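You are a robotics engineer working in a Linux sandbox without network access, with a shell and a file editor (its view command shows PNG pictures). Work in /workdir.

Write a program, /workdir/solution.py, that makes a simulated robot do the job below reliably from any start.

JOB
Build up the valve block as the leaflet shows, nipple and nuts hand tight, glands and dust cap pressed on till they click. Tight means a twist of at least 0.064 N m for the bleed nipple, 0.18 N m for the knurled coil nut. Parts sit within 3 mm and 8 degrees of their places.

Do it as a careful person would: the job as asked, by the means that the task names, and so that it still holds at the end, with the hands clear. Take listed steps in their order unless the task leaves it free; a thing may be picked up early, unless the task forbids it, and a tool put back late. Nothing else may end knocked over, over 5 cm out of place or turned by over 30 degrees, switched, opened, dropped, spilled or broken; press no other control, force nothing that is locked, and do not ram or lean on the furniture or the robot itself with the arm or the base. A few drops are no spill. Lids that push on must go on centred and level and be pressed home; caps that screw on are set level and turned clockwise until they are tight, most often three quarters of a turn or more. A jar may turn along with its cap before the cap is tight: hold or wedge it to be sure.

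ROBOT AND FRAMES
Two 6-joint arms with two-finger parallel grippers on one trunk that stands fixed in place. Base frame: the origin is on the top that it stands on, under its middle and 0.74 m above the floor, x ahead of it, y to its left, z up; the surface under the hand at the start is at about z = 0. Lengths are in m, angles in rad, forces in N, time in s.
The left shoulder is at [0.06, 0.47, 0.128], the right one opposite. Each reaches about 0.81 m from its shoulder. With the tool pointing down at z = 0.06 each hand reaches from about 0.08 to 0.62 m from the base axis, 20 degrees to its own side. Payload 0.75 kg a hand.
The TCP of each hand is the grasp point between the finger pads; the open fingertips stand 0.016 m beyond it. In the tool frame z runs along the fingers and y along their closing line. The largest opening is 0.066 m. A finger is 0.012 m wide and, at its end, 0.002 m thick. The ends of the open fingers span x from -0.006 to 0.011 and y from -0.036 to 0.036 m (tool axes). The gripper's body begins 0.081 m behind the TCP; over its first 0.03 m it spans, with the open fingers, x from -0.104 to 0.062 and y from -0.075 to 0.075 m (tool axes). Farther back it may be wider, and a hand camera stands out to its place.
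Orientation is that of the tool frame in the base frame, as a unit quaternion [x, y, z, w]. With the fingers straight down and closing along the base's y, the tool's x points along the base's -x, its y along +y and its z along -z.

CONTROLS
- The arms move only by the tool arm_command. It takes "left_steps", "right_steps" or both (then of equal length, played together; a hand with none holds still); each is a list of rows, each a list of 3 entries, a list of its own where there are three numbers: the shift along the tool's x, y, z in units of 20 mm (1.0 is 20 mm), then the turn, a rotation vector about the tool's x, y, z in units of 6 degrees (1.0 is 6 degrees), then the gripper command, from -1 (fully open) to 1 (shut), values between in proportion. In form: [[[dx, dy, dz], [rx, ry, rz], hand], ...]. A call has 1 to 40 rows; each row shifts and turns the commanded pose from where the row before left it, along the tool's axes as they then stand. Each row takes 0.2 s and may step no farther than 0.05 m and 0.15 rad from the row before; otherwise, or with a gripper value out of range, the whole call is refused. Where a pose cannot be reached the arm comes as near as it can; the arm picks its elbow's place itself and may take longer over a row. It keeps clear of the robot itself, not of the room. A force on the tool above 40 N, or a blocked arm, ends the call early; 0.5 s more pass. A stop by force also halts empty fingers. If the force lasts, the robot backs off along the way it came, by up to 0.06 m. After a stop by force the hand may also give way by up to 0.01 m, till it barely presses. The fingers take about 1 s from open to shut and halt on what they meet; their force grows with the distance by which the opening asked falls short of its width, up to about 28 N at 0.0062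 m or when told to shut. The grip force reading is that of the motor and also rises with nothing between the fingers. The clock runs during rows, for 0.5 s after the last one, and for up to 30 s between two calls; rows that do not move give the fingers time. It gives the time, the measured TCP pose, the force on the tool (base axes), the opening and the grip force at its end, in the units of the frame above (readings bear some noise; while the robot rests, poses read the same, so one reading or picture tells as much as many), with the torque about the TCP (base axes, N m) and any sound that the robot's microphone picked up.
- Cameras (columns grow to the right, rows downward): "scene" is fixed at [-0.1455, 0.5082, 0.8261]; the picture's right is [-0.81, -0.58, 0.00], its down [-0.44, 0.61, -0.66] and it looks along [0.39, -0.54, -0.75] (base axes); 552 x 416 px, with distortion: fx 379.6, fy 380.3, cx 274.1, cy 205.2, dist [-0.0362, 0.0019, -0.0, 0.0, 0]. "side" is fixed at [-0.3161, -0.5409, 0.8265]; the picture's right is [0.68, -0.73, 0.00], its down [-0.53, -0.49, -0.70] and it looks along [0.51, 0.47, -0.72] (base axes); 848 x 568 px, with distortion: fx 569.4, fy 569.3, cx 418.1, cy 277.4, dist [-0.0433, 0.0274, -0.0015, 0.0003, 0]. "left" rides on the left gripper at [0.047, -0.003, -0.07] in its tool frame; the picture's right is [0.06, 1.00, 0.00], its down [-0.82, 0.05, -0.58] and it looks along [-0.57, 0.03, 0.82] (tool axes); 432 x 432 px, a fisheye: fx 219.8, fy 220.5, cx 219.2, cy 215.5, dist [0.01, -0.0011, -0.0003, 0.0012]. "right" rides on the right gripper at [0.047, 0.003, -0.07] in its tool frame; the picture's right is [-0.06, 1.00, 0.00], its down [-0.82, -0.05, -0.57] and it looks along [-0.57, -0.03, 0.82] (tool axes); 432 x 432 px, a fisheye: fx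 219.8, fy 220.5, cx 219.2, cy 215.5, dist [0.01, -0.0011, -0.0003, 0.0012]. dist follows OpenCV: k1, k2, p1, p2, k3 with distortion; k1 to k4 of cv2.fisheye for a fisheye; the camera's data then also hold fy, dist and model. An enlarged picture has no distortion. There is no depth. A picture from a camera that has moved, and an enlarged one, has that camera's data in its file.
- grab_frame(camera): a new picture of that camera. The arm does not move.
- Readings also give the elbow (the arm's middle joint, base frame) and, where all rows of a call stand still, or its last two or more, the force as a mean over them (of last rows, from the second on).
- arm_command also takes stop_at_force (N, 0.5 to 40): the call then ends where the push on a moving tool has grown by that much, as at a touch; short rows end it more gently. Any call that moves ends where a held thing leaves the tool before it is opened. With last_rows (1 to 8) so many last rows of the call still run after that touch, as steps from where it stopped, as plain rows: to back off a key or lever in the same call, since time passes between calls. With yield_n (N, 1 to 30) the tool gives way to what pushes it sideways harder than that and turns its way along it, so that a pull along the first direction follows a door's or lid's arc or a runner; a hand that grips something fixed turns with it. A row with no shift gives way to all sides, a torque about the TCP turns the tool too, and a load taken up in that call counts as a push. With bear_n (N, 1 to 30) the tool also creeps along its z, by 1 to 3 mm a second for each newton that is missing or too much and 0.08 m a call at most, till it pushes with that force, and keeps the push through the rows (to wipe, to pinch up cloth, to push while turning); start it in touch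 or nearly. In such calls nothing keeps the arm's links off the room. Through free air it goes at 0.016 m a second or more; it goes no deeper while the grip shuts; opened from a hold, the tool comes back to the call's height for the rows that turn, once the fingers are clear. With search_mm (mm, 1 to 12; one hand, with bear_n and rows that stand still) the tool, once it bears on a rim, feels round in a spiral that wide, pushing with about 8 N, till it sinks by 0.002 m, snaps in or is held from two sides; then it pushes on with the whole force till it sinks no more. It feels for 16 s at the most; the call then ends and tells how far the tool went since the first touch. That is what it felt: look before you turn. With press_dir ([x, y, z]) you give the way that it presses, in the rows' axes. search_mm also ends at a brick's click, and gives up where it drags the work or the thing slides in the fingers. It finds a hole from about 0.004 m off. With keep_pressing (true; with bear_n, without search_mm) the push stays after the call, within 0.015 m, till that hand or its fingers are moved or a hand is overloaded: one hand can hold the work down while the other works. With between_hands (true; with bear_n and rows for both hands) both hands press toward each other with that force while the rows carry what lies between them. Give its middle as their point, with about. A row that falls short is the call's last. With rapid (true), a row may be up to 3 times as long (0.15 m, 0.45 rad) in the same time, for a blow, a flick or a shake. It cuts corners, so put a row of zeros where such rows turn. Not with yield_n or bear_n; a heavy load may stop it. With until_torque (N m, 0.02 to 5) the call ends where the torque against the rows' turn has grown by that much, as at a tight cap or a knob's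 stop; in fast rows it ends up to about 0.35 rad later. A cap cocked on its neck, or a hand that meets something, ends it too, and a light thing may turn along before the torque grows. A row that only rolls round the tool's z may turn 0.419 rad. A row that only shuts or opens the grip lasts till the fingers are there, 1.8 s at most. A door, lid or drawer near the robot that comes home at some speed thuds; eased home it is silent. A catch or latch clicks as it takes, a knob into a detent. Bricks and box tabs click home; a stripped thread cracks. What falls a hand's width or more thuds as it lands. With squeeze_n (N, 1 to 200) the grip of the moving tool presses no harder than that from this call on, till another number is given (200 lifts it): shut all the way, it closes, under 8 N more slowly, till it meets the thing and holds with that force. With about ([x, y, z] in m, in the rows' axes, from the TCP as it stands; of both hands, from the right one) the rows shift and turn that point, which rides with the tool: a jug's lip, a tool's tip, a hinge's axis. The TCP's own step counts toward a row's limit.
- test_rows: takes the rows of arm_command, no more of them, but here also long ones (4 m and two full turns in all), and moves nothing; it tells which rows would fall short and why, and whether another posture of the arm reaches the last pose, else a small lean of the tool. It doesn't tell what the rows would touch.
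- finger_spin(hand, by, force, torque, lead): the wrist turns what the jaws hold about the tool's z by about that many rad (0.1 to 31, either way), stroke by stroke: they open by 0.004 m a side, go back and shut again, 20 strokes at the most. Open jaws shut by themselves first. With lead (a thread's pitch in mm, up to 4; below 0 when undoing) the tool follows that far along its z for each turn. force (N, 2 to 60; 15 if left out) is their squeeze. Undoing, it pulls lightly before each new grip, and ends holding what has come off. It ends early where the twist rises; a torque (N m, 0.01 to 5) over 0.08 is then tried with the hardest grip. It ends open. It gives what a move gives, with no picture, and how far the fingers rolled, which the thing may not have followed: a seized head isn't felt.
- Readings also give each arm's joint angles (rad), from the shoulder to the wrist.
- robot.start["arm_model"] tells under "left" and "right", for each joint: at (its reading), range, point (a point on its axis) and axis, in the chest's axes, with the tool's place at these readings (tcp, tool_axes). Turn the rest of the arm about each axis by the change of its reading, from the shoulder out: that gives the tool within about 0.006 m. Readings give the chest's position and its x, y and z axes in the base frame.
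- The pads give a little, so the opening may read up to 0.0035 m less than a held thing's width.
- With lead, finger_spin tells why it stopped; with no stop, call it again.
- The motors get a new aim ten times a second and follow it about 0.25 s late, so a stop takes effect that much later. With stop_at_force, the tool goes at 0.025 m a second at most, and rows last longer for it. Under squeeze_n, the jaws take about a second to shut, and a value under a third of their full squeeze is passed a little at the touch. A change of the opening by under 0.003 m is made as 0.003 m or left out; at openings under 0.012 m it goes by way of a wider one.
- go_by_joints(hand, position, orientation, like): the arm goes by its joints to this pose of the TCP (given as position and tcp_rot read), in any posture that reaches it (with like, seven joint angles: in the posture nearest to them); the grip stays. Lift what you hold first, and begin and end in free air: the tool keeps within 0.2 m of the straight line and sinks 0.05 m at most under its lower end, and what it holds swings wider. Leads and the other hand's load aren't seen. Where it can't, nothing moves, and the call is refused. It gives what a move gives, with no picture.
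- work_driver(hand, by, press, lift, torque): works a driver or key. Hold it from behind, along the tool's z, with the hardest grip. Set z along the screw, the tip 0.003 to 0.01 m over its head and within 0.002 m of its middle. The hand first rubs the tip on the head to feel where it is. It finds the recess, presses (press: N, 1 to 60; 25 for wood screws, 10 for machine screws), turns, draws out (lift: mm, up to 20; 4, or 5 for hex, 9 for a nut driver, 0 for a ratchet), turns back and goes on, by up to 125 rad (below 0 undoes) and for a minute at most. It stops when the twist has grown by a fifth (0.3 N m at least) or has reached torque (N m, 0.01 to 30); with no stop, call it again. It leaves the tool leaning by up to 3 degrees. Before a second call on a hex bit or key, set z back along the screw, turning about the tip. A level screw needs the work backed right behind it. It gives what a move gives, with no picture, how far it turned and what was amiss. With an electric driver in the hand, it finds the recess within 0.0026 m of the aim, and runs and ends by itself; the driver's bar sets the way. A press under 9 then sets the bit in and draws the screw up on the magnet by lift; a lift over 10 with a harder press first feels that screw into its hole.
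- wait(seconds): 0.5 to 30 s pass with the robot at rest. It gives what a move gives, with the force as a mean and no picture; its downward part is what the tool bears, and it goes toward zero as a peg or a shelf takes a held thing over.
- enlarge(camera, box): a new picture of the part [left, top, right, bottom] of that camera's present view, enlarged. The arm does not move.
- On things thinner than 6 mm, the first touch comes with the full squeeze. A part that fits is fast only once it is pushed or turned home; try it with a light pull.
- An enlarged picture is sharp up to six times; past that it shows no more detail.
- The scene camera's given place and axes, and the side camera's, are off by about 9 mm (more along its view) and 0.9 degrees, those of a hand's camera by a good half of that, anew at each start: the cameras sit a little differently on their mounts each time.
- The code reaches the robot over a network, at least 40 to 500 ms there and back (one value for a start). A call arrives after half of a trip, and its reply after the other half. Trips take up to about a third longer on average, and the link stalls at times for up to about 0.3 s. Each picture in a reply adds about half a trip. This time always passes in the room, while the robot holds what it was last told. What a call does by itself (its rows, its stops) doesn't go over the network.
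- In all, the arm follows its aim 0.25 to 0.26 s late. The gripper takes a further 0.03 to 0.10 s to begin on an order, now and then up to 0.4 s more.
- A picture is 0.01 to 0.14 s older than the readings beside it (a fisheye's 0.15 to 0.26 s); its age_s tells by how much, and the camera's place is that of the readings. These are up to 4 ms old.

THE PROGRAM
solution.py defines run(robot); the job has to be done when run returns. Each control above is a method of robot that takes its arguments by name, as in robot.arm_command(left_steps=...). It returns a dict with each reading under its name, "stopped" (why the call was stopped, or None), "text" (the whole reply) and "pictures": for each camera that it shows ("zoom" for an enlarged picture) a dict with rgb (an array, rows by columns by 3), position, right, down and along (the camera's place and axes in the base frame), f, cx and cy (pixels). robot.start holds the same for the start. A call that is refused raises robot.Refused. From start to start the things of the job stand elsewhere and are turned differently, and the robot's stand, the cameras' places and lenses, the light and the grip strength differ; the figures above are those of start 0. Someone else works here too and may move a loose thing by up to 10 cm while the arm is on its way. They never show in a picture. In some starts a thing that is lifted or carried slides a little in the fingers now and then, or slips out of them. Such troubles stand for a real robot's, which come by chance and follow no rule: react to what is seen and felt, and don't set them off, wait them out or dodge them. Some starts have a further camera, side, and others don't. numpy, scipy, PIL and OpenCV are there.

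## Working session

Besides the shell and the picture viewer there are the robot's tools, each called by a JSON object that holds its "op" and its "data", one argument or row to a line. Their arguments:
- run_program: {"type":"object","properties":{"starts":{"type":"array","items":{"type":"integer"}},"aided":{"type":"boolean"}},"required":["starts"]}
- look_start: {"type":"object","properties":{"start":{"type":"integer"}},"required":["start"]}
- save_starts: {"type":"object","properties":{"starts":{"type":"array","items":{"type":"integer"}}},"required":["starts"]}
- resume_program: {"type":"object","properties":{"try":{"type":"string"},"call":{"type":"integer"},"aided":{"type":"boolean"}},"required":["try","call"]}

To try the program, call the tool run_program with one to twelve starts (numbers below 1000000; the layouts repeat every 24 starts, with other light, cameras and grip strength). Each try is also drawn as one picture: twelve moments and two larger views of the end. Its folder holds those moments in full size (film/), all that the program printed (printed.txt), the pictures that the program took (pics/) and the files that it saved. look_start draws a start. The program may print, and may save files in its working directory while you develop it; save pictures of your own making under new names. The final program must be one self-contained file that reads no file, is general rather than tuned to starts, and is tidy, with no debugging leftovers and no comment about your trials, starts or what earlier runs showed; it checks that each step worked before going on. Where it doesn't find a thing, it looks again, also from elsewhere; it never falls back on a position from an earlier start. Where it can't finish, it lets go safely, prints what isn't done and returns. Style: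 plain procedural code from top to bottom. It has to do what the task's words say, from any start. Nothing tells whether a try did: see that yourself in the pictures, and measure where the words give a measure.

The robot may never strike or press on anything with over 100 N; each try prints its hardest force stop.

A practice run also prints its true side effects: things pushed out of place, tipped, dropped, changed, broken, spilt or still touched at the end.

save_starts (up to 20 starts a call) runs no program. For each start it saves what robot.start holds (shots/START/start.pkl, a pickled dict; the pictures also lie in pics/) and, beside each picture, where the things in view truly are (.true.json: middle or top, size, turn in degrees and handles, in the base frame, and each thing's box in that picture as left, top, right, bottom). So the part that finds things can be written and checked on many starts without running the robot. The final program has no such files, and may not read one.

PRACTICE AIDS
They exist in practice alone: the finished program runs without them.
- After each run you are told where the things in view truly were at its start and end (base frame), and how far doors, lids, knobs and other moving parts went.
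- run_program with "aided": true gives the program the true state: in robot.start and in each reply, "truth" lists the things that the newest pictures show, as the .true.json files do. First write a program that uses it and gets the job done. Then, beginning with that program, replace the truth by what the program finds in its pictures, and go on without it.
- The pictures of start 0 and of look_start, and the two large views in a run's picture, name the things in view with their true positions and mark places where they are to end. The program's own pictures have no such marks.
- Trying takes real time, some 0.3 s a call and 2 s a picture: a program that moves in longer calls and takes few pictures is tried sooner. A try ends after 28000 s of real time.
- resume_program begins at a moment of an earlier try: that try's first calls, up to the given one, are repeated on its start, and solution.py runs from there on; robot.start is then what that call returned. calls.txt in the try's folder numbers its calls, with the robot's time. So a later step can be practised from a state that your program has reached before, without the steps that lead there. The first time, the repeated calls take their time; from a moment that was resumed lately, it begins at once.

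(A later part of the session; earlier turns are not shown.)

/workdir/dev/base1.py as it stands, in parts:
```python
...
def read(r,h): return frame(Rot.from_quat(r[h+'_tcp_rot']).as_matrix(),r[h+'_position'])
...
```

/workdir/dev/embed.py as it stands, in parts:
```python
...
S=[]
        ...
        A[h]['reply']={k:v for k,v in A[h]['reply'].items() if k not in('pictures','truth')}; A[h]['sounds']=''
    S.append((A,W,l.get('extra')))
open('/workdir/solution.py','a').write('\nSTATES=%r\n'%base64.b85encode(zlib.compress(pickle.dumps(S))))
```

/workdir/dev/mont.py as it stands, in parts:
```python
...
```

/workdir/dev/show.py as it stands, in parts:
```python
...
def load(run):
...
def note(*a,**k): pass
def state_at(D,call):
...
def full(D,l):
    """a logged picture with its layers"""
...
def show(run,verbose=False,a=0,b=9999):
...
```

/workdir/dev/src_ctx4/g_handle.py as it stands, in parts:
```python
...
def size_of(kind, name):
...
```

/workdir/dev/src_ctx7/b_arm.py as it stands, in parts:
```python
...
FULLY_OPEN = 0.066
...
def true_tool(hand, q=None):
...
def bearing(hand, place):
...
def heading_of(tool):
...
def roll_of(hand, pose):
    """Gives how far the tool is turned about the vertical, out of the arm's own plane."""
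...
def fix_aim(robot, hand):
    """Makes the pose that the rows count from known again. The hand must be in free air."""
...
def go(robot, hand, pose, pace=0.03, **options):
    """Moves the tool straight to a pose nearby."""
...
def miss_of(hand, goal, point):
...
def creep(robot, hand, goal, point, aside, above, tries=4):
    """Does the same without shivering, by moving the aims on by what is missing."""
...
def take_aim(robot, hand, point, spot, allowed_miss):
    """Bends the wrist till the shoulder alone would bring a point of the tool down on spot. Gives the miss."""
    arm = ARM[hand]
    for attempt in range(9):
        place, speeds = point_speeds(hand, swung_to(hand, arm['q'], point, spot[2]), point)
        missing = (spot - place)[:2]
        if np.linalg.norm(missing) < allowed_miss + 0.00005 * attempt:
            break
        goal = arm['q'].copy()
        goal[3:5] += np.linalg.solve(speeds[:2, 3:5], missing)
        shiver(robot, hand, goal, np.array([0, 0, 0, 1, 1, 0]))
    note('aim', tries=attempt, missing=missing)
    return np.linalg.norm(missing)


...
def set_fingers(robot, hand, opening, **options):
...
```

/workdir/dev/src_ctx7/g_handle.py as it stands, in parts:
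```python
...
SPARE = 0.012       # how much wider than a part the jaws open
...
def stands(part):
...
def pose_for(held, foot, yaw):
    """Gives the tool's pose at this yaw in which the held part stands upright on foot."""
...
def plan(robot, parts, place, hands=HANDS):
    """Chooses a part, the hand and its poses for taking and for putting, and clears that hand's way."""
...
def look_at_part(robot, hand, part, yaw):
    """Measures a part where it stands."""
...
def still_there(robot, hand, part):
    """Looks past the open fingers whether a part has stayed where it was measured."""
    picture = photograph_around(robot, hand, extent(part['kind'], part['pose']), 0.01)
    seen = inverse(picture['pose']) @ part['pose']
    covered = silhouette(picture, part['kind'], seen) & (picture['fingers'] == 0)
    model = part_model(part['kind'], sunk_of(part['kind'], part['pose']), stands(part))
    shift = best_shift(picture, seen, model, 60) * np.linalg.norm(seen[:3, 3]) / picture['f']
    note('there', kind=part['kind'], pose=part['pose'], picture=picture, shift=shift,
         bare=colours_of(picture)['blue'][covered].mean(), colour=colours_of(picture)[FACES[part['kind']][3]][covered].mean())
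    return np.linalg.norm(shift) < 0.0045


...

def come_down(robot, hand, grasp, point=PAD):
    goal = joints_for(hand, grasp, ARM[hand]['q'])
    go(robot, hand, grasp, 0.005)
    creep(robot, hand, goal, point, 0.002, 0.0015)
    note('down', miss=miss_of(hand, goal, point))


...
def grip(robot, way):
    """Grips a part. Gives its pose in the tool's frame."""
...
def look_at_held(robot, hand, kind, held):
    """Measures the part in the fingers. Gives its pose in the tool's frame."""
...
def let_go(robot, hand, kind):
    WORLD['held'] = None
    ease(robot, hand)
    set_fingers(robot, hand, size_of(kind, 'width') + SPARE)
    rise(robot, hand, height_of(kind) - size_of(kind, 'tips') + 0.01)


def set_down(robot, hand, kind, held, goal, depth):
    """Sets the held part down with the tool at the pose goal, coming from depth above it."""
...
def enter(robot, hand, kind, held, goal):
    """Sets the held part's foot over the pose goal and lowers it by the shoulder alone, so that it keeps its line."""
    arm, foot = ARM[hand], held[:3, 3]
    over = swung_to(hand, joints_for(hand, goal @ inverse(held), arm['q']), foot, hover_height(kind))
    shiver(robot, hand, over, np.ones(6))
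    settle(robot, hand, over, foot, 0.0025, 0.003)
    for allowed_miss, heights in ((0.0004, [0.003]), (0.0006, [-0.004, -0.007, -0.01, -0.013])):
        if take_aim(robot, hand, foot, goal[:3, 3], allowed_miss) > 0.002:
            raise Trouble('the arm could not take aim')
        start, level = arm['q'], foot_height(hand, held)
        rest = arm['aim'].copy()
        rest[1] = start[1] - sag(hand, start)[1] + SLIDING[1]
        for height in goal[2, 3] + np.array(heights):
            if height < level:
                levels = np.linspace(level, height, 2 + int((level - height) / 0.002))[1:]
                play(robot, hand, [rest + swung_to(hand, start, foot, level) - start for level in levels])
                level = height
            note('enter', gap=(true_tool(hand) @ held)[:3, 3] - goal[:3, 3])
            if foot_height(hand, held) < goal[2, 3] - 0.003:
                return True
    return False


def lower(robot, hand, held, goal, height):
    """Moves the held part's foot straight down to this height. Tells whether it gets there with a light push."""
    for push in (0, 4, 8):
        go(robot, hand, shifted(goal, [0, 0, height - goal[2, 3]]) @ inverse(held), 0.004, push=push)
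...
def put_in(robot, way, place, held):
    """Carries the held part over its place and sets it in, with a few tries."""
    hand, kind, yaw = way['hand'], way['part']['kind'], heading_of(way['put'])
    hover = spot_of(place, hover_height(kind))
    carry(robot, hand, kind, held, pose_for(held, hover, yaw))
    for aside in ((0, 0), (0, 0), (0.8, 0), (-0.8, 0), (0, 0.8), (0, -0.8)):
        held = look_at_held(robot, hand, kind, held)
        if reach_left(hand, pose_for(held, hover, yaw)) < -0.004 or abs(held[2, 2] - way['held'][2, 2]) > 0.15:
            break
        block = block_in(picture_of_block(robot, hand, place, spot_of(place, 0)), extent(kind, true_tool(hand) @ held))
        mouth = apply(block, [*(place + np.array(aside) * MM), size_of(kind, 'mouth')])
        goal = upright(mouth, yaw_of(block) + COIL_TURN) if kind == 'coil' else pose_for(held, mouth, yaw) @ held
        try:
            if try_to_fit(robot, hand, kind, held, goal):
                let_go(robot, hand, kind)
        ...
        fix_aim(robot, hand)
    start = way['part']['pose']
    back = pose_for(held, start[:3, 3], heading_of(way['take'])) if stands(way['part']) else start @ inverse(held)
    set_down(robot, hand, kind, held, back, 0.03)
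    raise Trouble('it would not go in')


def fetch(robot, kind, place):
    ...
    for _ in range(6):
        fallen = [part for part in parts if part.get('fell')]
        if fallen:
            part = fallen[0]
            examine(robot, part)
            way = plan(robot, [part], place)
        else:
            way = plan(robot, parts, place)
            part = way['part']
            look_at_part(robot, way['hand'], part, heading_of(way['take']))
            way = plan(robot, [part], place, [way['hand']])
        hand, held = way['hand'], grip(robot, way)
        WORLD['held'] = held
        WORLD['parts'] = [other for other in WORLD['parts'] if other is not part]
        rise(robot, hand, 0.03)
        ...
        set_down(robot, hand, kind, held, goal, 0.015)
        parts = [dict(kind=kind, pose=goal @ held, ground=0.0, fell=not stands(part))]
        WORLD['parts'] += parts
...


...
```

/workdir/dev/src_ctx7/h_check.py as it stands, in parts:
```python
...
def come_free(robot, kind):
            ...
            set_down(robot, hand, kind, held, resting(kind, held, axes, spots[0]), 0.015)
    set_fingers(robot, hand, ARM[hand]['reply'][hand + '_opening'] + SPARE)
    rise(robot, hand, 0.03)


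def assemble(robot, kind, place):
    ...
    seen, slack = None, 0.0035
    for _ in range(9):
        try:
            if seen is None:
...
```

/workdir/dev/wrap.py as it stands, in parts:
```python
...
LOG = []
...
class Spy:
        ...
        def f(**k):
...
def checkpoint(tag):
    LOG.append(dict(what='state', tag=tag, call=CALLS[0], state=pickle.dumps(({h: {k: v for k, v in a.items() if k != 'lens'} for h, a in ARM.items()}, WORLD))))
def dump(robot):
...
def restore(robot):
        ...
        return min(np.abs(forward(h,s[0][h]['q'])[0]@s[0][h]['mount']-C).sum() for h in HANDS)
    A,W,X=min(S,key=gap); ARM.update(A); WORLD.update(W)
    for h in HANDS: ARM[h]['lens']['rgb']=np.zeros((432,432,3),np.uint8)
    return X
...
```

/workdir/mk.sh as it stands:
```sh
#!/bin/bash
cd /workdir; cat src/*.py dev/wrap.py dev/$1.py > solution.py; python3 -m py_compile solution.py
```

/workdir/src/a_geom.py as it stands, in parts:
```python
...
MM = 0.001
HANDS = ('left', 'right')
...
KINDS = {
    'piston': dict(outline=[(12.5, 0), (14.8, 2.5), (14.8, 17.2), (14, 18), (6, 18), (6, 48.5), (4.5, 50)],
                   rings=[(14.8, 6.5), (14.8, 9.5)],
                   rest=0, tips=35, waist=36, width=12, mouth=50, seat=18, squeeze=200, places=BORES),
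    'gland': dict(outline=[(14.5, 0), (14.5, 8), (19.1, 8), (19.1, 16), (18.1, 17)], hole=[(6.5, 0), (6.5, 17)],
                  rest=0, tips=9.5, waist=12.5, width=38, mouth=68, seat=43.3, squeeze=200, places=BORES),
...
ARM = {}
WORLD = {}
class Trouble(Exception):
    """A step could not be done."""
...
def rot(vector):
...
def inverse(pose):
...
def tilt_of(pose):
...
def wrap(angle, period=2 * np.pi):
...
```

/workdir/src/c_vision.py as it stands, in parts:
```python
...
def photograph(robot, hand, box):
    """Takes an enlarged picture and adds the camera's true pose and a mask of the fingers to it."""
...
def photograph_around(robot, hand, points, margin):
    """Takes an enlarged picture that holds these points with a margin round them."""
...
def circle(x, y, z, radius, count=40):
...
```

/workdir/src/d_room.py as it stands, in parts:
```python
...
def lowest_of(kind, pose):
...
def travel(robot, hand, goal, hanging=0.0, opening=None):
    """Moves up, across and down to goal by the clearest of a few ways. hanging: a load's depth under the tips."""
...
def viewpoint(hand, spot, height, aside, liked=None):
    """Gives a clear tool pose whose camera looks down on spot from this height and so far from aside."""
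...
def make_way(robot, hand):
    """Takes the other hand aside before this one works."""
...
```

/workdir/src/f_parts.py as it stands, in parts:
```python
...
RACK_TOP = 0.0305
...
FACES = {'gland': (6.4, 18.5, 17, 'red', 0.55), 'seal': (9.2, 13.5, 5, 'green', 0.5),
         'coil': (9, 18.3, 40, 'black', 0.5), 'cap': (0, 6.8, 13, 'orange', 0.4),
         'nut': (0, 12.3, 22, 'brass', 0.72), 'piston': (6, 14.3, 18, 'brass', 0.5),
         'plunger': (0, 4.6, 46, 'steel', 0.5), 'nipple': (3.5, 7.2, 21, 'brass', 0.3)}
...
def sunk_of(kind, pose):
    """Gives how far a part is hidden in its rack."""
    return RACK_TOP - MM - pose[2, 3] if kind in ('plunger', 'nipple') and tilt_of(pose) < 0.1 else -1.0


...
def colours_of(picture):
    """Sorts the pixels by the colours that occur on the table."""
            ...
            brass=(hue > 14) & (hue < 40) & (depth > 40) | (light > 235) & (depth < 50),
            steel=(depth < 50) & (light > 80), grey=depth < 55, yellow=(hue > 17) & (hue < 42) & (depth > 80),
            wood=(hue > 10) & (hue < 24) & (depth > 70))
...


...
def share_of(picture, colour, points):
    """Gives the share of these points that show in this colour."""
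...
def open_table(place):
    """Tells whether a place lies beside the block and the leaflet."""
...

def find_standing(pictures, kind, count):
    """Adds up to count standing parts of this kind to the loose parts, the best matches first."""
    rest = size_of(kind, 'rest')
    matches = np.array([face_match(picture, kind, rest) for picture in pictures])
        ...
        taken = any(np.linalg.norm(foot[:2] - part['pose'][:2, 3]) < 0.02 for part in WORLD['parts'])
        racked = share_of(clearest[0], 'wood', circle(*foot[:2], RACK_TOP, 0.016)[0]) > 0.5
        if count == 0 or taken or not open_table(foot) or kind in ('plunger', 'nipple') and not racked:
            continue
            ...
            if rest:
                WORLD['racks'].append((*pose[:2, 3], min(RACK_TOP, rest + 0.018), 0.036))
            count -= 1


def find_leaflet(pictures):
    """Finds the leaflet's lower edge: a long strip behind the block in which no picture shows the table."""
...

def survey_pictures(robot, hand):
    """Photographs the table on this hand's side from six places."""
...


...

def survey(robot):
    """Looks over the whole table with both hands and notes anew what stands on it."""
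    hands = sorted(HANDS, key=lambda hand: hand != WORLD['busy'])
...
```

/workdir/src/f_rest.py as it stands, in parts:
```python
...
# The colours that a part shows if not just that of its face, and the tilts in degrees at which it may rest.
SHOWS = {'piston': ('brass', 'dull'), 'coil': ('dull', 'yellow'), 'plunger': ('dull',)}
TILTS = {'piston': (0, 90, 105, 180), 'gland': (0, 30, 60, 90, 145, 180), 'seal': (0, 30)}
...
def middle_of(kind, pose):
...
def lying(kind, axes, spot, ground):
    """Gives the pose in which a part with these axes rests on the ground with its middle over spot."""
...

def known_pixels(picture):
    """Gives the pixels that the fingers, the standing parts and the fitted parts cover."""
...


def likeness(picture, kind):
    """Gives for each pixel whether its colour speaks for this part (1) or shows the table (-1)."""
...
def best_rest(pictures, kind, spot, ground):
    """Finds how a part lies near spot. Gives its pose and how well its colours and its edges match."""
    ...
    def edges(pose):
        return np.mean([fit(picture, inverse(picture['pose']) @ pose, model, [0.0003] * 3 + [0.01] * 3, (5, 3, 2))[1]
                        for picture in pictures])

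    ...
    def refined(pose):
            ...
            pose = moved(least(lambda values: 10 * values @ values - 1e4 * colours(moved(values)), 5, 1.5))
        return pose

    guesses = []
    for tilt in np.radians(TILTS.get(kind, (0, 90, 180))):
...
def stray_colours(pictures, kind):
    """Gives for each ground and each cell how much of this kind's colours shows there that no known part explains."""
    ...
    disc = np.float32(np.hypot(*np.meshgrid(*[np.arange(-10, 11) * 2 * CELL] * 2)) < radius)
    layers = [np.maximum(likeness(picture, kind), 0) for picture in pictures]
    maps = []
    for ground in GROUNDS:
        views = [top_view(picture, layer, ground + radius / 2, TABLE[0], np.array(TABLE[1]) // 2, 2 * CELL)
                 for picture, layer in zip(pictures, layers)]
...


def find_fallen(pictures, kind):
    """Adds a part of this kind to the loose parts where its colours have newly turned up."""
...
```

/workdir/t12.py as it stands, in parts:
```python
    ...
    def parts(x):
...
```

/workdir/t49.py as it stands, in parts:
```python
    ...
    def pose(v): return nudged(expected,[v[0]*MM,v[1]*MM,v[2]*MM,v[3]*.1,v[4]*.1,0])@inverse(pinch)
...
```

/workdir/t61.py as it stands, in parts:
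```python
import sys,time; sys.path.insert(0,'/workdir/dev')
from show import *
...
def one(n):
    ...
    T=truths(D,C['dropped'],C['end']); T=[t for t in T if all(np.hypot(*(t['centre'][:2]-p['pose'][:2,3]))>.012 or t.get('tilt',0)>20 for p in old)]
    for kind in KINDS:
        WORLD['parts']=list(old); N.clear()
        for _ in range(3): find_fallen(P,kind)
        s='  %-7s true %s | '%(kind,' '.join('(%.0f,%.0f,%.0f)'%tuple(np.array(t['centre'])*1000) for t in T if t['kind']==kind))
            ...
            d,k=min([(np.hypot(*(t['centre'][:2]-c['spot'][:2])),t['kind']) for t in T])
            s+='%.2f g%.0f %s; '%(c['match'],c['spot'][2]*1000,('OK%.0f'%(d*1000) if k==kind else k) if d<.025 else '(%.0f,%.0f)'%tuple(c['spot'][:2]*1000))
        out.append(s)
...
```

```bash
cd /workdir; python3 - <<'E'
import sys; sys.path.insert(0,'/workdir')
from dev.sub import *
sub('src/f_rest.py',"""    layers = [np.maximum(likeness(picture, kind), 0) for picture in pictures]
""","""    layers = [np.maximum(likeness(picture, kind), 0) for picture in pictures]
    layers = [np.where(known_pixels(picture), cv2.morphologyEx(layer, cv2.MORPH_CLOSE, np.ones((27, 27))), layer)
              for picture, layer in zip(pictures, layers)]
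""")
sub('t61.py',"range(3): find","range(9): find","            s+='%.2f g","            if (k==kind or d>.035) and s.count(';')<3: s+='%.2f g","d<.025 else","d<.035 else",
"    for kind in KINDS:\n        WORLD","    T+=[dict(kind='nut',centre=[x/1000,y/1000,.013]) for x,y in {0:[(160,-252)],7:[(390,318)],9:[(125,-153)],4:[(185,-168)]}.get(n,[])]\n    for kind in KINDS:\n        WORLD")
E
python3 t61.py
```

```text
s0 usual 8s  seal wood ['0.86', '1.00', '0.78']
  piston  true (53,175,25) | 1.00 g0 OK5; 0.53 g0 (338,-216); 0.28 g0 (254,-45); 
  gland   true (38,90,9) | 0.99 g0 OK7; 
  nipple  true (227,94,16) | 0.67 g0 (335,-210); 0.65 g0 OK13; 0.47 g50 (170,18); 
  cap     true (158,112,7) | 0.98 g0 OK3; 0.55 g30 (239,201); 0.28 g0 (266,234); 
  plunger true (197,193,5) | 0.64 g0 OK6; 0.31 g0 (254,-39); 0.17 g0 (284,-228); 
  seal    true (157,-300,3) (200,-72,99) | 0.77 g0 OK6; 0.42 g50 OK9; 0.23 g0 (227,-144); 
  coil    true (232,-197,17) | 0.87 g0 OK9; 0.24 g0 (314,-330); 0.16 g0 (257,-54); 
  nut     true (160,-252,13) | 0.94 g0 OK1; 0.55 g0 (335,-207); 0.40 g50 (167,15); 
s2 usual 8s  seal wood ['0.75', '0.83', '1.00']
  piston  true (-521,-224,-728) | 
  gland   true (205,187,9) | 0.97 g0 OK2; 
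  nipple  true (111,33,7) | 0.75 g0 OK4; 
  cap     true (96,177,8) | 0.85 g0 OK1; 0.14 g0 (272,111); 0.15 g30 (254,93); 
  plunger true (33,40,5) | 0.13 g0 OK15; 0.13 g0 (-130,-123); 
  seal    true (78,-76,3) (200,-73,99) | 0.57 g0 OK6; 0.57 g50 OK22; 0.42 g50 OK12; 
  coil    true (100,-57,22) | 0.80 g0 OK5; 0.12 g0 (311,165); 0.12 g30 (284,171); 
  nut     true (80,-343,13) | 0.94 g0 OK6; 
s4 usual 7s  seal wood ['0.93', '1.00', '0.85']
  piston  true (89,170,12) | 0.99 g0 OK18; 0.30 g0 (293,162); 0.14 g0 (89,234); 
  gland   true  | 
  nipple  true (174,29,57) | 0.51 g50 OK32; 0.50 g50 (209,9); 0.42 g50 OK4; 
  cap     true (395,-282,-732) | 0.40 g0 (257,102); 0.40 g30 (296,-201); 0.32 g0 (305,-159); 
  plunger true  | 0.46 g30 (257,162); 0.41 g0 (284,165); 0.20 g0 (110,-252); 
  seal    true (177,-152,3) (163,-233,3) | 0.69 g0 OK2; 0.66 g0 OK7; 
  coil    true (104,-336,20) | 0.80 g0 OK6; 0.19 g0 (293,159); 0.16 g30 (260,156); 
  nut     true (185,-168,13) | 0.49 g50 (215,9); 0.18 g0 (287,162); 
s5 usual 8s  seal wood ['1.00', '0.97', '1.00']
  piston  true (42,-344,12) | 1.00 g0 OK27; 0.31 g0 (194,6); 0.13 g0 (137,-252); 
  gland   true (140,-203,17) | 0.97 g0 OK9; 
  nipple  true (96,-251,7) | 0.92 g50 (167,-6); 0.74 g0 OK9; 0.56 g50 (89,0); 
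  cap     true (61,-268,8) | 0.92 g0 OK7; 0.56 g30 (26,-129); 0.44 g0 (-37,270); 
  plunger true (40,-316,5) | 0.69 g0 OK10; 0.38 g0 (194,9); 0.18 g0 (143,-252); 
  seal    true (129,27,53) (178,120,3) | 0.71 g0 OK5; 0.49 g50 OK5; 
  coil    true (211,-174,17) | 0.92 g0 OK16; 0.16 g0 (188,3); 
  nut     true (-6,164,13) | 0.98 g0 OK5; 0.88 g50 (164,-6); 0.45 g50 (89,3); 
s7 usual 6s  seal wood ['0.90', '0.68', '0.82']
  piston  true (285,-248,15) | 1.00 g0 OK24; 0.12 g0 (467,-159); 
  gland   true (229,-264,9) | 1.00 g0 OK13; 0.17 g0 (158,-195); 
  nipple  true (231,-142,7) | 0.74 g0 OK9; 0.55 g0 (248,-93); 0.27 g0 (257,42); 
  cap     true (209,-134,7) | 0.91 g0 OK6; 0.14 g0 (77,-132); 
  plunger true (284,-206,5) | 0.64 g0 OK14; 0.19 g0 (257,-63); 0.14 g0 (467,-165); 
  seal    true (145,158,3) (169,60,53) | 0.62 g0 OK4; 0.43 g50 OK10; 
  coil    true (254,97,18) | 0.84 g0 OK18; 
  nut     true (390,318,13) | 0.91 g0 OK2; 0.42 g0 (245,-96); 0.21 g0 (251,45); 
s9 usual 6s  seal wood ['1.00', '0.85', '0.88']
  piston  true (173,261,15) | 0.98 g0 OK15; 0.18 g0 (293,114); 0.17 g0 (440,189); 
  gland   true (316,307,9) | 1.00 g0 OK3; 0.19 g0 (467,192); 
  nipple  true (215,206,7) | 0.73 g0 OK1; 0.36 g50 (185,60); 0.27 g50 (164,21); 
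  cap     true (86,200,7) | 0.98 g0 OK1; 0.55 g30 (278,120); 0.45 g30 (278,81); 
  plunger true (132,190,5) | 0.60 g0 OK9; 0.29 g0 (452,54); 0.20 g0 (443,189); 
  seal    true (288,-203,3) (200,-74,53) | 0.75 g0 OK2; 0.64 g50 OK5; 0.43 g0 OK25; 
  coil    true (323,25,20) | 0.68 g0 OK9; 0.17 g0 (440,57); 0.15 g0 (281,171); 
  nut     true (125,-153,13) | 0.88 g0 OK3; 0.29 g50 (185,60); 0.34 g30 (293,54); 
```

```bash
cd /workdir; python3 - <<'E'
import sys; sys.path.insert(0,'/workdir')
from dev.sub import *
sub('src/f_rest.py',"""SHOWS = {'piston': ('brass', 'dull'), 'coil': ('dull', 'yellow'), 'plunger': ('dull',)}""","""SHOWS = {'piston': ('yellow', 'dull'), 'coil': ('yellow', 'dull'), 'plunger': ('dull',), 'nipple': ('yellow',), 'nut': ('yellow',)}""")
E
python3 t61.py | grep -E 'piston |nipple |nut '; python3 t57.py nut,nipple,23,35,46,54
```

```text
  piston  true (53,175,25) | 0.88 g0 OK5; 0.42 g0 (320,-333); 0.28 g0 (254,-45); 
  nipple  true (227,94,16) | 0.86 g0 (272,-204); 0.47 g0 OK12; 
  nut     true (160,-252,13) | 0.88 g0 OK1; 0.67 g0 (269,-207); 
  piston  true (-521,-224,-728) | 0.27 g0 (308,171); 
  nipple  true (111,33,7) | 0.71 g0 OK1; 
  nut     true (80,-343,13) | 0.87 g0 OK6; 
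  piston  true (89,170,12) | 0.91 g0 OK16; 0.30 g0 (287,165); 0.14 g0 (89,234); 
  nipple  true (174,29,57) | 0.58 g50 OK1; 0.14 g0 (215,204); 
  nut     true (185,-168,13) | 
  piston  true (42,-344,12) | 0.90 g0 OK27; 0.31 g0 (194,6); 0.13 g0 (137,-252); 
  nipple  true (96,-251,7) | 0.62 g0 OK11; 
  nut     true (-6,164,13) | 0.90 g0 OK8; 
  piston  true (285,-248,15) | 0.93 g0 OK24; 0.21 g0 (71,-171); 0.14 g0 (53,-147); 
  nipple  true (231,-142,7) | 0.65 g0 OK12; 0.35 g0 (251,-96); 0.23 g0 (68,-177); 
  nut     true (390,318,13) | 0.83 g0 OK2; 0.28 g0 (251,-99); 0.22 g0 (71,-171); 
  piston  true (173,261,15) | 0.75 g0 OK8; 0.31 g0 (281,174); 0.24 g0 (452,51); 
  nipple  true (215,206,7) | 0.25 g0 OK4; 0.18 g0 (260,-273); 
  nut     true (125,-153,13) | 0.78 g0 OK6; 0.16 g0 (257,-276); 
 2 s0 nut     t  0>  2 dz +1.9 low +1.4  2s |   2:0.63/0.72  177:0.63/0.37   83:0.61/0.14   83:0.60/0.14
10 s2 nut     t 90> 92 dz +0.1 low -0.3  2s |  92:0.70/0.55   89:0.70/0.36   90:0.67/0.30   90:0.66/0.30
24 s5 nut     t 90> 87 dz +1.9 low +1.4  2s |  87:0.65/0.36   93:0.65/0.33   87:0.63/0.27   93:0.65/0.21
 6 s0 nipple  t  0>  1 dz +2.6 low +2.6  3s |   1:0.51/0.76  179:0.50/0.18   86:0.31/0.20   93:0.32/0.08
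14 s2 nipple  t 90> 92 dz +1.5 low +1.4  3s |  92:0.50/0.38   90:0.47/0.18   17:0.41/0.21  166:0.41/0.17
21 s4 nipple  t 90> 91 dz +2.2 low +2.2  3s |  91:0.38/0.29   92:0.33/0.23    1:0.25/0.11  175:0.22/0.19
32 s5 nipple  t 90> 86 dz +1.5 low +1.1  3s |  86:0.57/0.44   86:0.52/0.19    9:0.45/0.14  170:0.43/0.11
43 s7 nipple  t 90> 94 dz +2.6 low +2.4  3s |  94:0.65/0.40   91:0.57/0.31   17:0.45/0.10  176:0.38/0.23
53 s9 nipple  t 90> 95 dz +1.5 low +1.2  3s |  95:0.45/0.26   90:0.44/0.18   15:0.44/0.16  165:0.42/0.21
23 s4 piston  t105>106 dz +2.0 low +1.8  4s | 106:0.63/0.53  105:0.63/0.39    1:0.47/0.11  120:0.43/0.10
35 s5 piston  t105>107 dz +3.1 low +2.3  5s | 107:0.68/0.61   94:0.60/0.28  118:0.48/0.09    4:0.45/0.16
46 s7 piston  t 90> 91 dz +2.7 low +3.0  4s |  91:0.67/0.57    2:0.51/0.20  110:0.49/0.21  115:0.45/0.13
54 s9 piston  t 90> 87 dz +1.2 low +0.4  5s |  87:0.65/0.43    4:0.45/0.13  108:0.41/0.17  108:0.38/0.18
```

```bash
cd /workdir; cat > t62.py <<'E'
import sys,collections; sys.path.insert(0,'/workdir/dev')
from show import *
R=collections.defaultdict(list)
for run in sys.argv[1:]:
    D=pickle.load(open(f'/workdir/runs/{run}/log.pkl','rb')); L=D['log']
    for i,l in enumerate(L):
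        if l['what']=='call' and l['name']=='arm_command': h=[k for k in l['args'] if k.endswith('steps')][0][:-6]; F=l['out'][h+'_force'][2]
        if l['what']=='grip': kind=l['kind']
        if l['what']=='there': kind=l['kind']
        if l['what']=='lower': R[kind,'lower',l['push'],l['gap'][2]-l['to']<.004].append(F)
        if l['what']=='down': R['all','down',0,l['miss'][2]<.003].append(F)
for k in sorted(R): print(k,len(R[k]),np.percentile(R[k],[0,10,50,90,100]))
E
python3 t62.py $(cd runs; ls -d 015* 017*)
```

```text
Traceback (most recent call last):
  File "/workdir/t62.py", line 10, in <module>
    if l['what']=='lower': R[kind,'lower',l['push'],l['gap'][2]-l['to']<.004].append(F)
                                          ~^^^^^^^^
KeyError: 'push'
```

```bash
cd /workdir; sed -i "s/l\['push'\]/l.get('push',-1)/" t62.py; python3 t62.py $(cd runs; ls -d 015* 017*)
```

```text
('all', 'down', 0, np.False_) 34 [-2.   2.2  3.2 20.4 31.9]
('all', 'down', 0, np.True_) 618 [-5.6  0.3  3.   3.9 16.1]
('cap', 'lower', -1, np.True_) 14 [-0.4  0.4  1.5  2.6 10.5]
('coil', 'lower', -1, np.False_) 7 [0.8 1.1 2.  2.4 2.6]
('coil', 'lower', -1, np.True_) 161 [-4.8 -0.8  1.2  3.1 11. ]
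('gland', 'lower', -1, np.False_) 6 [1.9 2.3 3.6 7.1 7.9]
('gland', 'lower', -1, np.True_) 42 [0.  1.1 2.6 3.5 6.7]
('piston', 'lower', -1, np.False_) 6 [1.2 1.5 2.3 3.  3. ]
('piston', 'lower', -1, np.True_) 51 [-1.1  1.1  2.1  3.9  8.5]
('plunger', 'lower', -1, np.False_) 13 [2.  2.5 3.9 7.  8.7]
('plunger', 'lower', -1, np.True_) 97 [-2.3  1.1  2.5  4.3 12.3]
('seal', 'lower', -1, np.False_) 48 [ 1.8  3.3  7.  10.1 13.2]
('seal', 'lower', -1, np.True_) 122 [-0.7  1.5  3.2  4.8  8.6]
('seal', 'lower', 0, np.False_) 5 [ 2.   4.   8.1 15.1 16.3]
('seal', 'lower', 0, np.True_) 56 [-0.2  0.4  2.   3.6  5.4]
('seal', 'lower', 4, np.False_) 4 [15.  15.5 17.1 17.7 17.7]
('seal', 'lower', 4, np.True_) 1 [3.7 3.7 3.7 3.7 3.7]
('seal', 'lower', 8, np.False_) 4 [12.9 15.2 21.1 22.3 22.5]
```

```bash
cd /workdir; cat > t63.py <<'E'
import sys,collections; sys.path.insert(0,'/workdir/dev')
from show import *
for run in sys.argv[1:]:
    D=pickle.load(open(f'/workdir/runs/{run}/log.pkl','rb')); L=D['log']; s=''
    for i,l in enumerate(L):
        if l['what']=='call' and l['name']=='arm_command': h=[k for k in l['args'] if k.endswith('steps')][0][:-6]; F=l['out'][h+'_force'][2]
        if l['what']=='plan': kind=l['kind']
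        if l['what']=='down' and (F>10 or l['miss'][2]>.003): s+=' | %d %s %s F%.0f'%(l['call'],kind,np.round(l['miss']*1000).astype(int),F)
    print(run,s)
E
python3 t63.py $(cd runs; ls -d 015* 017*)
```

```text
015_start0  | 233 nipple [0 0 3] F2 | 602 coil [1 0 3] F3 | 616 coil [0 0 4] F2 | 730 coil [-7 -6 22] F2 | 734 coil [ 9 10 12] F-2 | 779 coil [0 1 3] F3 | 924 nut [0 0 3] F2
015_start1  | 246 nipple [ 0 -1  4] F4 | 272 nipple [ 0 -1  4] F3
015_start10  | 568 plunger [0 0 3] F3 | 580 plunger [0 0 4] F4 | 753 coil [ 1 -1  3] F10 | 757 coil [1 0 3] F16
015_start12  | 109 piston [-1  0  3] F3
015_start13  | 731 coil [-1  1  3] F4
015_start2  | 654 coil [1 1 4] F3 | 669 coil [1 1 3] F3 | 713 coil [0 0 3] F5
015_start3  | 1191 coil [0 1 5] F2
015_start4  | 197 nipple [0 0 3] F3 | 224 nipple [ 0 -1  5] F2
015_start5  | 226 nipple [0 2 4] F3 | 334 cap [-5 -8 15] F2
015_start6  | 988 nut [0 1 3] F4
015_start8  | 1145 coil [ 0  0 13] F22 | 1160 coil [ 0  1 11] F20 | 1175 coil [ 0  0 12] F21
015_start9  | 229 nipple [ 0 -1  5] F3 | 583 coil [ 0  0 12] F17 | 587 coil [ 0  3 11] F32 | 614 coil [ 1  1 11] F17 | 618 coil [ 1  2 11] F29 | 789 coil [ 1  3 12] F19 | 805 coil [ 0  0 11] F18 | 848 nut [1 0 4] F2
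017_start0 
017_start2 
017_start4 
017_start5 
017_start7 
017_start9 
```

```bash
cd /workdir; python3 - <<'E'
import sys; sys.path.insert(0,'/workdir')
from dev.sub import *
sub('src/f_parts.py',"yellow=(hue > 17)","yellow=(hue > 14)",
"""    return RACK_TOP - MM - pose[2, 3] if kind in ('plunger', 'nipple') and tilt_of(pose) < 0.1 else -1.0""",
"""    racked = kind in ('plunger', 'nipple') and tilt_of(pose) < 0.1 and abs(pose[2, 3] - size_of(kind, 'rest')) < 0.004
    return RACK_TOP - MM - pose[2, 3] if racked else -1.0""",
"""def find_standing(pictures, kind, count):
    \"\"\"Adds up to count standing parts of this kind to the loose parts, the best matches first.\"\"\"
""","""def missing_of(kind):
    \"\"\"Gives how many parts of this kind are neither fitted nor known to lie somewhere.\"\"\"
    kinds = [part['kind'] for part in WORLD['parts']] + [fitted for fitted, _ in WORLD['fitted']]
    return len(KINDS[kind]['places']) - kinds.count(kind)


def find_standing(pictures, kind):
    \"\"\"Adds the standing parts of this kind to the loose parts, the best matches first.\"\"\"
""",
"if count == 0 or taken or not open_table(foot) or kind in ('plunger', 'nipple') and not racked:",
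"if not missing_of(kind) or taken or not open_table(foot) or rest and not racked:",
"""                WORLD['racks'].append((*pose[:2, 3], min(RACK_TOP, rest + 0.018), 0.036))
            count -= 1
""","""                WORLD['racks'].append((*pose[:2, 3], RACK_TOP, 0.036))
""",
"racked = share_of(clearest[0], 'wood', circle(*foot[:2], RACK_TOP, 0.016)[0]) > 0.5",
"racked = max(share_of(picture, 'wood', circle(*foot[:2], RACK_TOP, 0.017)[0]) for picture in clearest) > 0.45")
cut('src/f_parts.py','def survey_pictures(',None,'')
s=open('src/f_parts.py').read().rstrip('\n')+'\n'; open('src/f_parts.py','w').write(s)
sub('src/f_rest.py',"        return pose\n\n    guesses = []","        return snapped(kind, pose, ground)\n\n    guesses = []",
"[0.0003] * 3 + [0.01] * 3","[0.0006] * 3 + [0.02] * 3",
"def known_pixels(",'''def snapped(kind, pose, ground):
    """Gives the pose in which a part rests on the ground if this one is nearly that, else this one."""
    changes = np.radians(TILTS.get(kind, (0, 90, 180))) - tilt_of(pose)
    change, hinge = min(changes, key=abs), np.cross([0, 0, 1], pose[:3, 2])
    if abs(change) > (0.25 if change == changes[0] else 0.12) or abs(lowest_of(kind, pose) - ground) > 0.006:
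        return pose
    return lying(kind, rot(hinge * change / (np.linalg.norm(hinge) + 1e-9)) @ pose[:3, :3], middle_of(kind, pose), ground)


def known_pixels(''')
open('src/f_rest.py','a').write('''

def examine(robot, hand, part):
    """Looks from three sides at a part that may have fallen, and notes how it lies."""
    kind, middle = part['kind'], middle_of(part['kind'], part['pose'])
    make_way(robot, hand)
    pictures = []
    for roll in np.copysign(2, roll_of(hand, true_tool(hand))) * np.array([1, 0, -1]):
        travel(robot, hand, viewpoint(hand, middle, 0.213 + part['ground'], 0.075, bearing(hand, middle) + roll), opening=FULLY_OPEN)
        pictures.append(photograph_around(robot, hand, middle[None], 0.055))
        note('close', kind=kind, picture=pictures[-1], hand=hand, middle=middle, ground=part['ground'])
    fix_aim(robot, hand)
    part['pose'], colours, edges = best_rest(pictures, kind, middle, part['ground'])
    note('rest', kind=kind, pose=part['pose'], colours=colours, edges=edges)
    if colours + edges < 0.55:
        WORLD['decoys'].append(middle[:2])
        raise Trouble('it is not where it seemed to lie')


def survey_pictures(robot, hand, aside):
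    """Photographs the table on this hand's side from six places, all moved by aside."""
    make_way(robot, hand)
    side, middle = ARM[hand]['side'], WORLD['block'][0, 3]
    pictures = []
    for y, x in ((0.12, 0.14), (0.12, 0), (0.13, -0.13), (0.27, -0.13), (0.3, -0.03), (0.29, 0.14)):
        spot = [middle + x + aside[0], (y + aside[1]) * side]
        travel(robot, hand, viewpoint(hand, spot, 0.31, 0.03, 0.0), opening=FULLY_OPEN)
        pictures.append(photograph(robot, hand, [100, 0, 340, 240]))
        note('survey', picture=pictures[-1], hand=hand)
    return pictures


def find_all(pictures):
    """Notes anew where the loose parts are. One that has changed its place may also have fallen over."""
    earlier, WORLD['parts'] = [part['pose'][:3, 3] for part in WORLD['parts'] if not part.get('fell')], []
    for kind in FACES:
        find_standing(pictures, kind)
    if 'usual' not in WORLD:
        WORLD['usual'] = {kind: stray_colours(pictures, kind) for kind in KINDS}
        return
    for part in WORLD['parts']:
        stayed = any(np.linalg.norm(part['pose'][:3, 3] - foot) < 0.008 for foot in earlier)
        part['fell'] = not stayed and not KINDS[part['kind']]['rest']
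    for kind in KINDS:
        for _ in range(missing_of(kind)):
            find_fallen(pictures, kind)


def survey(robot, attempt):
    """Looks over the whole table with both hands, from other places at later attempts."""
    aside = 0.05 * min(attempt, 1) * np.array([np.cos(2.4 * attempt), np.sin(2.4 * attempt)])
    hands = sorted(HANDS, key=lambda hand: hand != WORLD['busy'])
    pictures = [picture for hand in hands for picture in survey_pictures(robot, hand, aside)]
    if 'usual' not in WORLD:
        find_leaflet(pictures)
    find_all(pictures)
    note('found', parts=[dict(p) for p in WORLD['parts']])


''')
sub('src/g_handle.py',
"""    note('there', kind=part['kind'], pose=part['pose'], picture=picture, shift=shift,
         bare=colours_of(picture)['blue'][covered].mean(), colour=colours_of(picture)[FACES[part['kind']][3]][covered].mean())
    return np.linalg.norm(shift) < 0.0045
""","""    bare = colours_of(picture)['bare'][covered].sum() / max(covered.sum(), 1)
    note('there', kind=part['kind'], pose=part['pose'], picture=picture, shift=shift, bare=bare)
    return bare < 0.6 and np.linalg.norm(shift) < 0.0045
""",
"""    go(robot, hand, grasp, 0.005)
    creep(""","""    go(robot, hand, grasp, 0.005)
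    if blocked(hand) and miss_of(hand, goal, point)[2] > 0.004:
        raise Trouble('something is in the way')
    creep(""",
"def come_down(","""def blocked(hand):
    return ARM[hand]['reply'][hand + '_force'][2] > 12


def come_down(""",
"""            return True
    return False


def holds_fast""","""            return True
        if blocked(hand):
            break
    return False


def holds_fast""",
"abs(held[2, 2] - way['held'][2, 2]) > 0.15:","held[:3, 2] @ way['held'][:3, 2] < np.cos(0.33):",
"""    start = way['part']['pose']
    back = pose_for(held, start[:3, 3], heading_of(way['take'])) if stands(way['part']) else start @ inverse(held)
    set_down(robot, hand, kind, held, back, 0.03)
""","",
"        held = look_at_held(robot, hand, kind, held)\n        if reach_left","        held = WORLD['held'] = look_at_held(robot, hand, kind, held)\n        if reach_left",
"""        fallen = [part for part in parts if part.get('fell')]
        if fallen:
            part = fallen[0]
            examine(robot, part)
            way = plan(robot, [part], place)
        else:
            way = plan(robot, parts, place)
            part = way['part']
            look_at_part(robot, way['hand'], part, heading_of(way['take']))
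            way = plan(robot, [part], place, [way['hand']])
        hand, held = way['hand'], grip(robot, way)
        WORLD['held'] = held
""","""        parts = [part for part in parts if part.get('fell')][:1] or parts
        if parts[0].get('fell'):
            examine(robot, 'left' if parts[0]['pose'][1, 3] > 0 else 'right', parts[0])
        looked = WORLD['busy']
        way = plan(robot, parts, place)
        part, hand = way['part'], way['hand']
        if stands(part):
            look_at_part(robot, hand, part, heading_of(way['take']))
        elif hand != looked:
            examine(robot, hand, part)
        way = plan(robot, [part], place, [hand])
        held = WORLD['held'] = grip(robot, way)
""",
"ground=0.0, fell=not stands(part))]","ground=0.0, fell=True)]")
sub('src/h_check.py',"    for _ in range(9):\n        try:","    for attempt in range(9):\n        try:","            survey(robot)\n","            survey(robot, attempt)\n",
"""    set_fingers(robot, hand, ARM[hand]['reply'][hand + '_opening'] + SPARE)
""","""    WORLD['held'] = None
    set_fingers(robot, hand, ARM[hand]['reply'][hand + '_opening'] + SPARE)
""")
sub('dev/wrap.py',"for h, a in ARM.items()}, WORLD))))","for h, a in ARM.items()}, {k: v for k, v in WORLD.items() if k != 'usual'}))))\n    if tag == 'survey': LOG[-1]['usual'] = {k: (v * 255).astype(np.uint8) for k, v in WORLD['usual'].items()}",
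"ARM.update(A); WORLD.update(W)\n","ARM.update(A); WORLD.update(W); WORLD['usual']={k:v/np.float32(255) for k,v in W['usual'].items()}\n")
sub('dev/embed.py',"    S.append(","    W['usual']=pickle.load(open(f'/workdir/runs/{run}/usual.pkl','rb')) if run<'018' else [l for l in D['log'] if 'usual' in l][0]['usual']; W.setdefault('decoys',[])\n    S.append(")
E
cat > t64.py <<'E'
# first-survey regression + usual maps for 017 + false-candidate scores
import sys,time; sys.path.insert(0,'/workdir/dev')
from show import *
import show
from multiprocessing import Pool
cv2.setNumThreads(1)
def one(run):
    D=load(run); c=[l['call'] for l in D['log'] if l['what']=='state' and l['tag']=='survey'][0]
    state_at(D,c); P=[full(D,l) for l in D['log'] if l['what']=='survey' and l['call']<=c]; old=WORLD['parts']; WORLD.update(parts=[],racks=[],decoys=[])
    if run<'017': WORLD['usual']={}; show.find_fallen=lambda *a:None
    if run<'017':
        for k in FACES: find_standing(P,k)
    else:
        find_all(P); pickle.dump({k:(v*255).astype(np.uint8) for k,v in WORLD['usual'].items()},open(f'runs/{run}/usual.pkl','wb'))
    g=lambda p:p['pose'][:2,3] if 'pose' in p else p['foot'][:2]
    return run,len(WORLD['parts']),[(p['kind'],round(1000*min(np.linalg.norm(g(p)-g(o)) for o in old if o['kind']==p['kind']))) for p in WORLD['parts'] if min(np.linalg.norm(g(p)-g(o)) for o in old if o['kind']==p['kind'])>.002]
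if __name__=='__main__':
    for o in Pool(2).map(one,sys.argv[1:],1): print(*o)
E
python3 t64.py $(cd runs; ls -d 017*) 015_start{1,3,6,8,10,12,13}
```

```text
017_start0 18 []
017_start2 18 [('coil', 4), ('coil', 3), ('coil', 3)]
017_start4 18 []
017_start5 18 []
017_start7 18 []
017_start9 18 []
015_start1 18 []
015_start3 18 []
015_start6 18 []
015_start8 18 [('seal', 3), ('coil', 3)]
015_start10 18 [('coil', 2)]
015_start12 18 [('seal', 2), ('seal', 2), ('coil', 2)]
015_start13 18 []
```

```bash
cd /workdir; python3 t57.py nut,cap,seal,nipple,plunger,gland | cut -c1-105; cat > t65.py <<'E'
import sys,time; sys.path.insert(0,'/workdir/dev')
from show import *
from multiprocessing import Pool
cv2.setNumThreads(1)
F,S=pickle.load(open('fallen.pkl','rb'))
def one(a):
    i,kind,off=a; f=F[i]; WORLD.clear(); WORLD.update(pickle.loads(pickle.dumps(S[f['n']]['world']))); c=np.array(f['truth']['centre'])
    P=[dict(p,soft=cv2.GaussianBlur(np.sqrt(p['rgb'].astype(np.float32))*16,(0,0),0.9)) for p in f['pictures']]
    pose,cv,ed=best_rest(P,kind,c+off,0); return '%s as %s %.2f %.2f'%(f['kind'],kind,cv,ed)
if __name__=='__main__':
    print('; '.join(Pool(2).map(one,[(i,k,0) for i,k in ((3,'nut'),(3,'nipple'),(3,'plunger'),(3,'piston'),(31,'nut'),(31,'cap'),(31,'nipple'),(10,'nipple'),(10,'piston'),(10,'coil'),(54,'plunger'),(54,'nut'),(26,'plunger'),(26,'coil'),(15,'coil'),(6,'plunger'),(6,'coil'),(14,'nut'),(7,'nipple'),(17,'cap'))],1)))
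E
python3 t65.py
```

```text
 2 s0 nut     t  0>  0 dz +0.0 low +0.0  2s |   0:0.60/0.78  180:0.62/0.45   97:0.60/0.12   90:0.58/0.14
10 s2 nut     t 90> 90 dz +0.0 low +0.0  2s |  90:0.69/0.64   90:0.69/0.49   90:0.66/0.35   90:0.65/0.32
24 s5 nut     t 90> 90 dz +0.0 low +0.0  2s |  90:0.60/0.56   90:0.64/0.32   90:0.62/0.30   90:0.59/0.42
 7 s0 cap     t 90> 90 dz +0.2 low +0.0  2s |  90:0.74/0.64   90:0.70/0.39   28:0.69/0.27   90:0.61/0.31
16 s2 cap     t  0>  0 dz -0.5 low +0.0  2s |   0:0.78/0.79  180:0.80/0.58   90:0.75/0.21   90:0.76/0.17
33 s5 cap     t  0>  0 dz -0.5 low +0.0  2s |   0:0.76/0.85  180:0.78/0.61   90:0.76/0.22   90:0.76/0.23
42 s7 cap     t 90> 90 dz +0.2 low +0.0  2s |  90:0.70/0.70   90:0.68/0.37   90:0.57/0.42   90:0.59/0.32
52 s9 cap     t 90> 90 dz +0.2 low +0.0  2s |  90:0.74/0.68   90:0.73/0.35  166:0.64/0.22   90:0.59/0.38
 1 s0 seal    t  0>  0 dz -0.5 low +0.0  2s |   0:0.46/0.86    0:0.45/0.88   22:0.52/0.48   30:0.43/0.34
 4 s0 seal    t 21>  0 dz-46.5 low +0.0  2s |  30:0.12/0.18   30:0.10/0.19   30:0.11/0.14    0:0.09/0.17
11 s2 seal    t  0>  0 dz -0.5 low +0.0  2s |   0:0.42/0.60   15:0.42/0.36   30:0.39/0.33   30:0.32/0.26
12 s2 seal    t 22>  0 dz-46.5 low +0.0  2s |  30:0.10/0.17   30:0.08/0.20   30:0.09/0.17   30:0.07/0.18
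19 s4 seal    t180>  0 dz -0.5 low +0.0  2s |   0:0.40/0.80   14:0.45/0.49   23:0.43/0.39
20 s4 seal    t180>  0 dz -0.5 low +0.0  2s |   0:0.60/0.84    0:0.60/0.84   23:0.66/0.45
25 s5 seal    t  0>  0 dz -0.5 low +0.0  2s |   0:0.62/0.86   23:0.67/0.48   22:0.66/0.47   19:0.64/0.45
26 s5 seal    t180>  0 dz -0.5 low +0.0  2s |   0:0.32/0.61    0:0.32/0.61   30:0.32/0.34   30:0.27/0.33
38 s7 seal    t  0>  0 dz -0.5 low +0.0  2s |   0:0.65/0.90    0:0.65/0.90   21:0.71/0.50   30:0.55/0.40
40 s7 seal    t  0>  0 dz -0.5 low +0.0  2s |   0:0.31/0.76    0:0.31/0.75    0:0.30/0.74    0:0.31/0.52
48 s9 seal    t  0>  0 dz -0.5 low +0.0  2s |   0:0.51/0.88    0:0.51/0.87   21:0.54/0.48   21:0.53/0.43
49 s9 seal    t  0>  0 dz -0.5 low +0.0  2s |   0:0.25/0.54   19:0.26/0.31   30:0.22/0.27
 6 s0 nipple  t  0>  0 dz +0.0 low +0.0  3s |   0:0.51/0.72  180:0.57/0.27   90:0.34/0.16   90:0.35/0.09
14 s2 nipple  t 90> 90 dz +0.0 low +0.0  3s |  90:0.47/0.36   90:0.45/0.18   17:0.41/0.23  166:0.41/0.16
21 s4 nipple  t 90> 90 dz +0.0 low +0.0  3s |  90:0.36/0.45   90:0.32/0.30    0:0.21/0.16  180:0.20/0.20
32 s5 nipple  t 90> 90 dz +0.0 low +0.0  3s |  90:0.65/0.54   90:0.57/0.23  160:0.45/0.19    0:0.34/0.21
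43 s7 nipple  t 90> 90 dz +0.0 low +0.0  3s |  90:0.60/0.47   90:0.53/0.33   19:0.45/0.13  180:0.35/0.19
53 s9 nipple  t 90> 90 dz +0.0 low +0.0  3s |  90:0.61/0.40   90:0.53/0.18  180:0.39/0.19    0:0.35/0.20
 9 s0 plunger t 90> 90 dz +0.1 low +0.0  2s |  90:0.57/0.78   90:0.56/0.42  172:0.36/0.27    0:0.22/0.17
15 s2 plunger t 90> 90 dz +0.1 low +0.0  3s |  90:0.35/0.18   90:0.29/0.16  180:0.26/0.15    0:0.26/0.12
22 s4 plunger t  0>161 dz +5.1 low +4.5  2s | 161:0.39/0.39    0:0.23/0.18   90:0.19/0.08   90:0.19/0.08
31 s5 plunger t  0>  0 dz+18.5 low +0.0  2s | 180:0.16/0.22   90:0.20/0.08   90:0.20/0.04    0:0.18/0.10
34 s5 plunger t 90> 90 dz +0.1 low +0.0  3s |  90:0.73/0.65   90:0.73/0.25  163:0.63/0.47    0:0.30/0.11
45 s7 plunger t 90> 90 dz +0.1 low +0.0  3s |  90:0.63/0.42   90:0.63/0.37  173:0.51/0.32    0:0.36/0.24
51 s9 plunger t 90> 90 dz +0.1 low +0.0  2s |  90:0.68/0.66   90:0.63/0.33  173:0.37/0.26    0:0.20/0.12
 5 s0 gland   t180>180 dz -0.5 low +0.0  8s | 180:0.63/0.77  157:0.70/0.31  156:0.70/0.30  156:0.70/0.32
17 s2 gland   t  0>  0 dz -0.5 low +0.0  8s |   0:0.68/0.85    0:0.65/0.83  176:0.73/0.32  158:0.74/0.24
28 s5 gland   t145>145 dz +0.3 low -0.0  7s | 145:0.68/0.48   30:0.67/0.32   30:0.66/0.32  154:0.66/0.28
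30 s5 gland   t  0>  0 dz -0.5 low +0.0  8s |   0:0.48/0.84  178:0.54/0.29  157:0.53/0.19  161:0.51/0.22
44 s7 gland   t  0> 15 dz +4.8 low +1.8  8s |  15:0.75/0.34   20:0.73/0.29   21:0.73/0.28  158:0.75/0.23
47 s7 gland   t  0>  0 dz -0.5 low +0.0  9s | 178:0.71/0.38    0:0.55/0.93   17:0.72/0.34   19:0.72/0.32
55 s9 gland   t  0>  0 dz -0.5 low +0.0  8s |   0:0.70/0.78    0:0.68/0.78  176:0.74/0.23  152:0.72/0.23
coil as nut 0.31 0.17; coil as nipple 0.22 0.28; coil as plunger 0.39 0.24; coil as piston 0.34 0.10; plunger as nut 0.33 0.13; plunger as cap 0.15 0.14; plunger as nipple 0.34 0.15; nut as nipple 0.36 0.27; nut as piston 0.63 0.21; nut as coil 0.45 0.01; piston as plunger 0.44 0.20; piston as nut 0.52 0.23; seal as plunger 0.13 0.20; seal as coil 0.37 0.15; plunger as coil 0.49 0.11; nipple as plunger 0.39 0.39; nipple as coil 0.36 0.15; nipple as nut 0.33 0.12; cap as nipple 0.21 0.16; gland as cap 0.16 0.10
```

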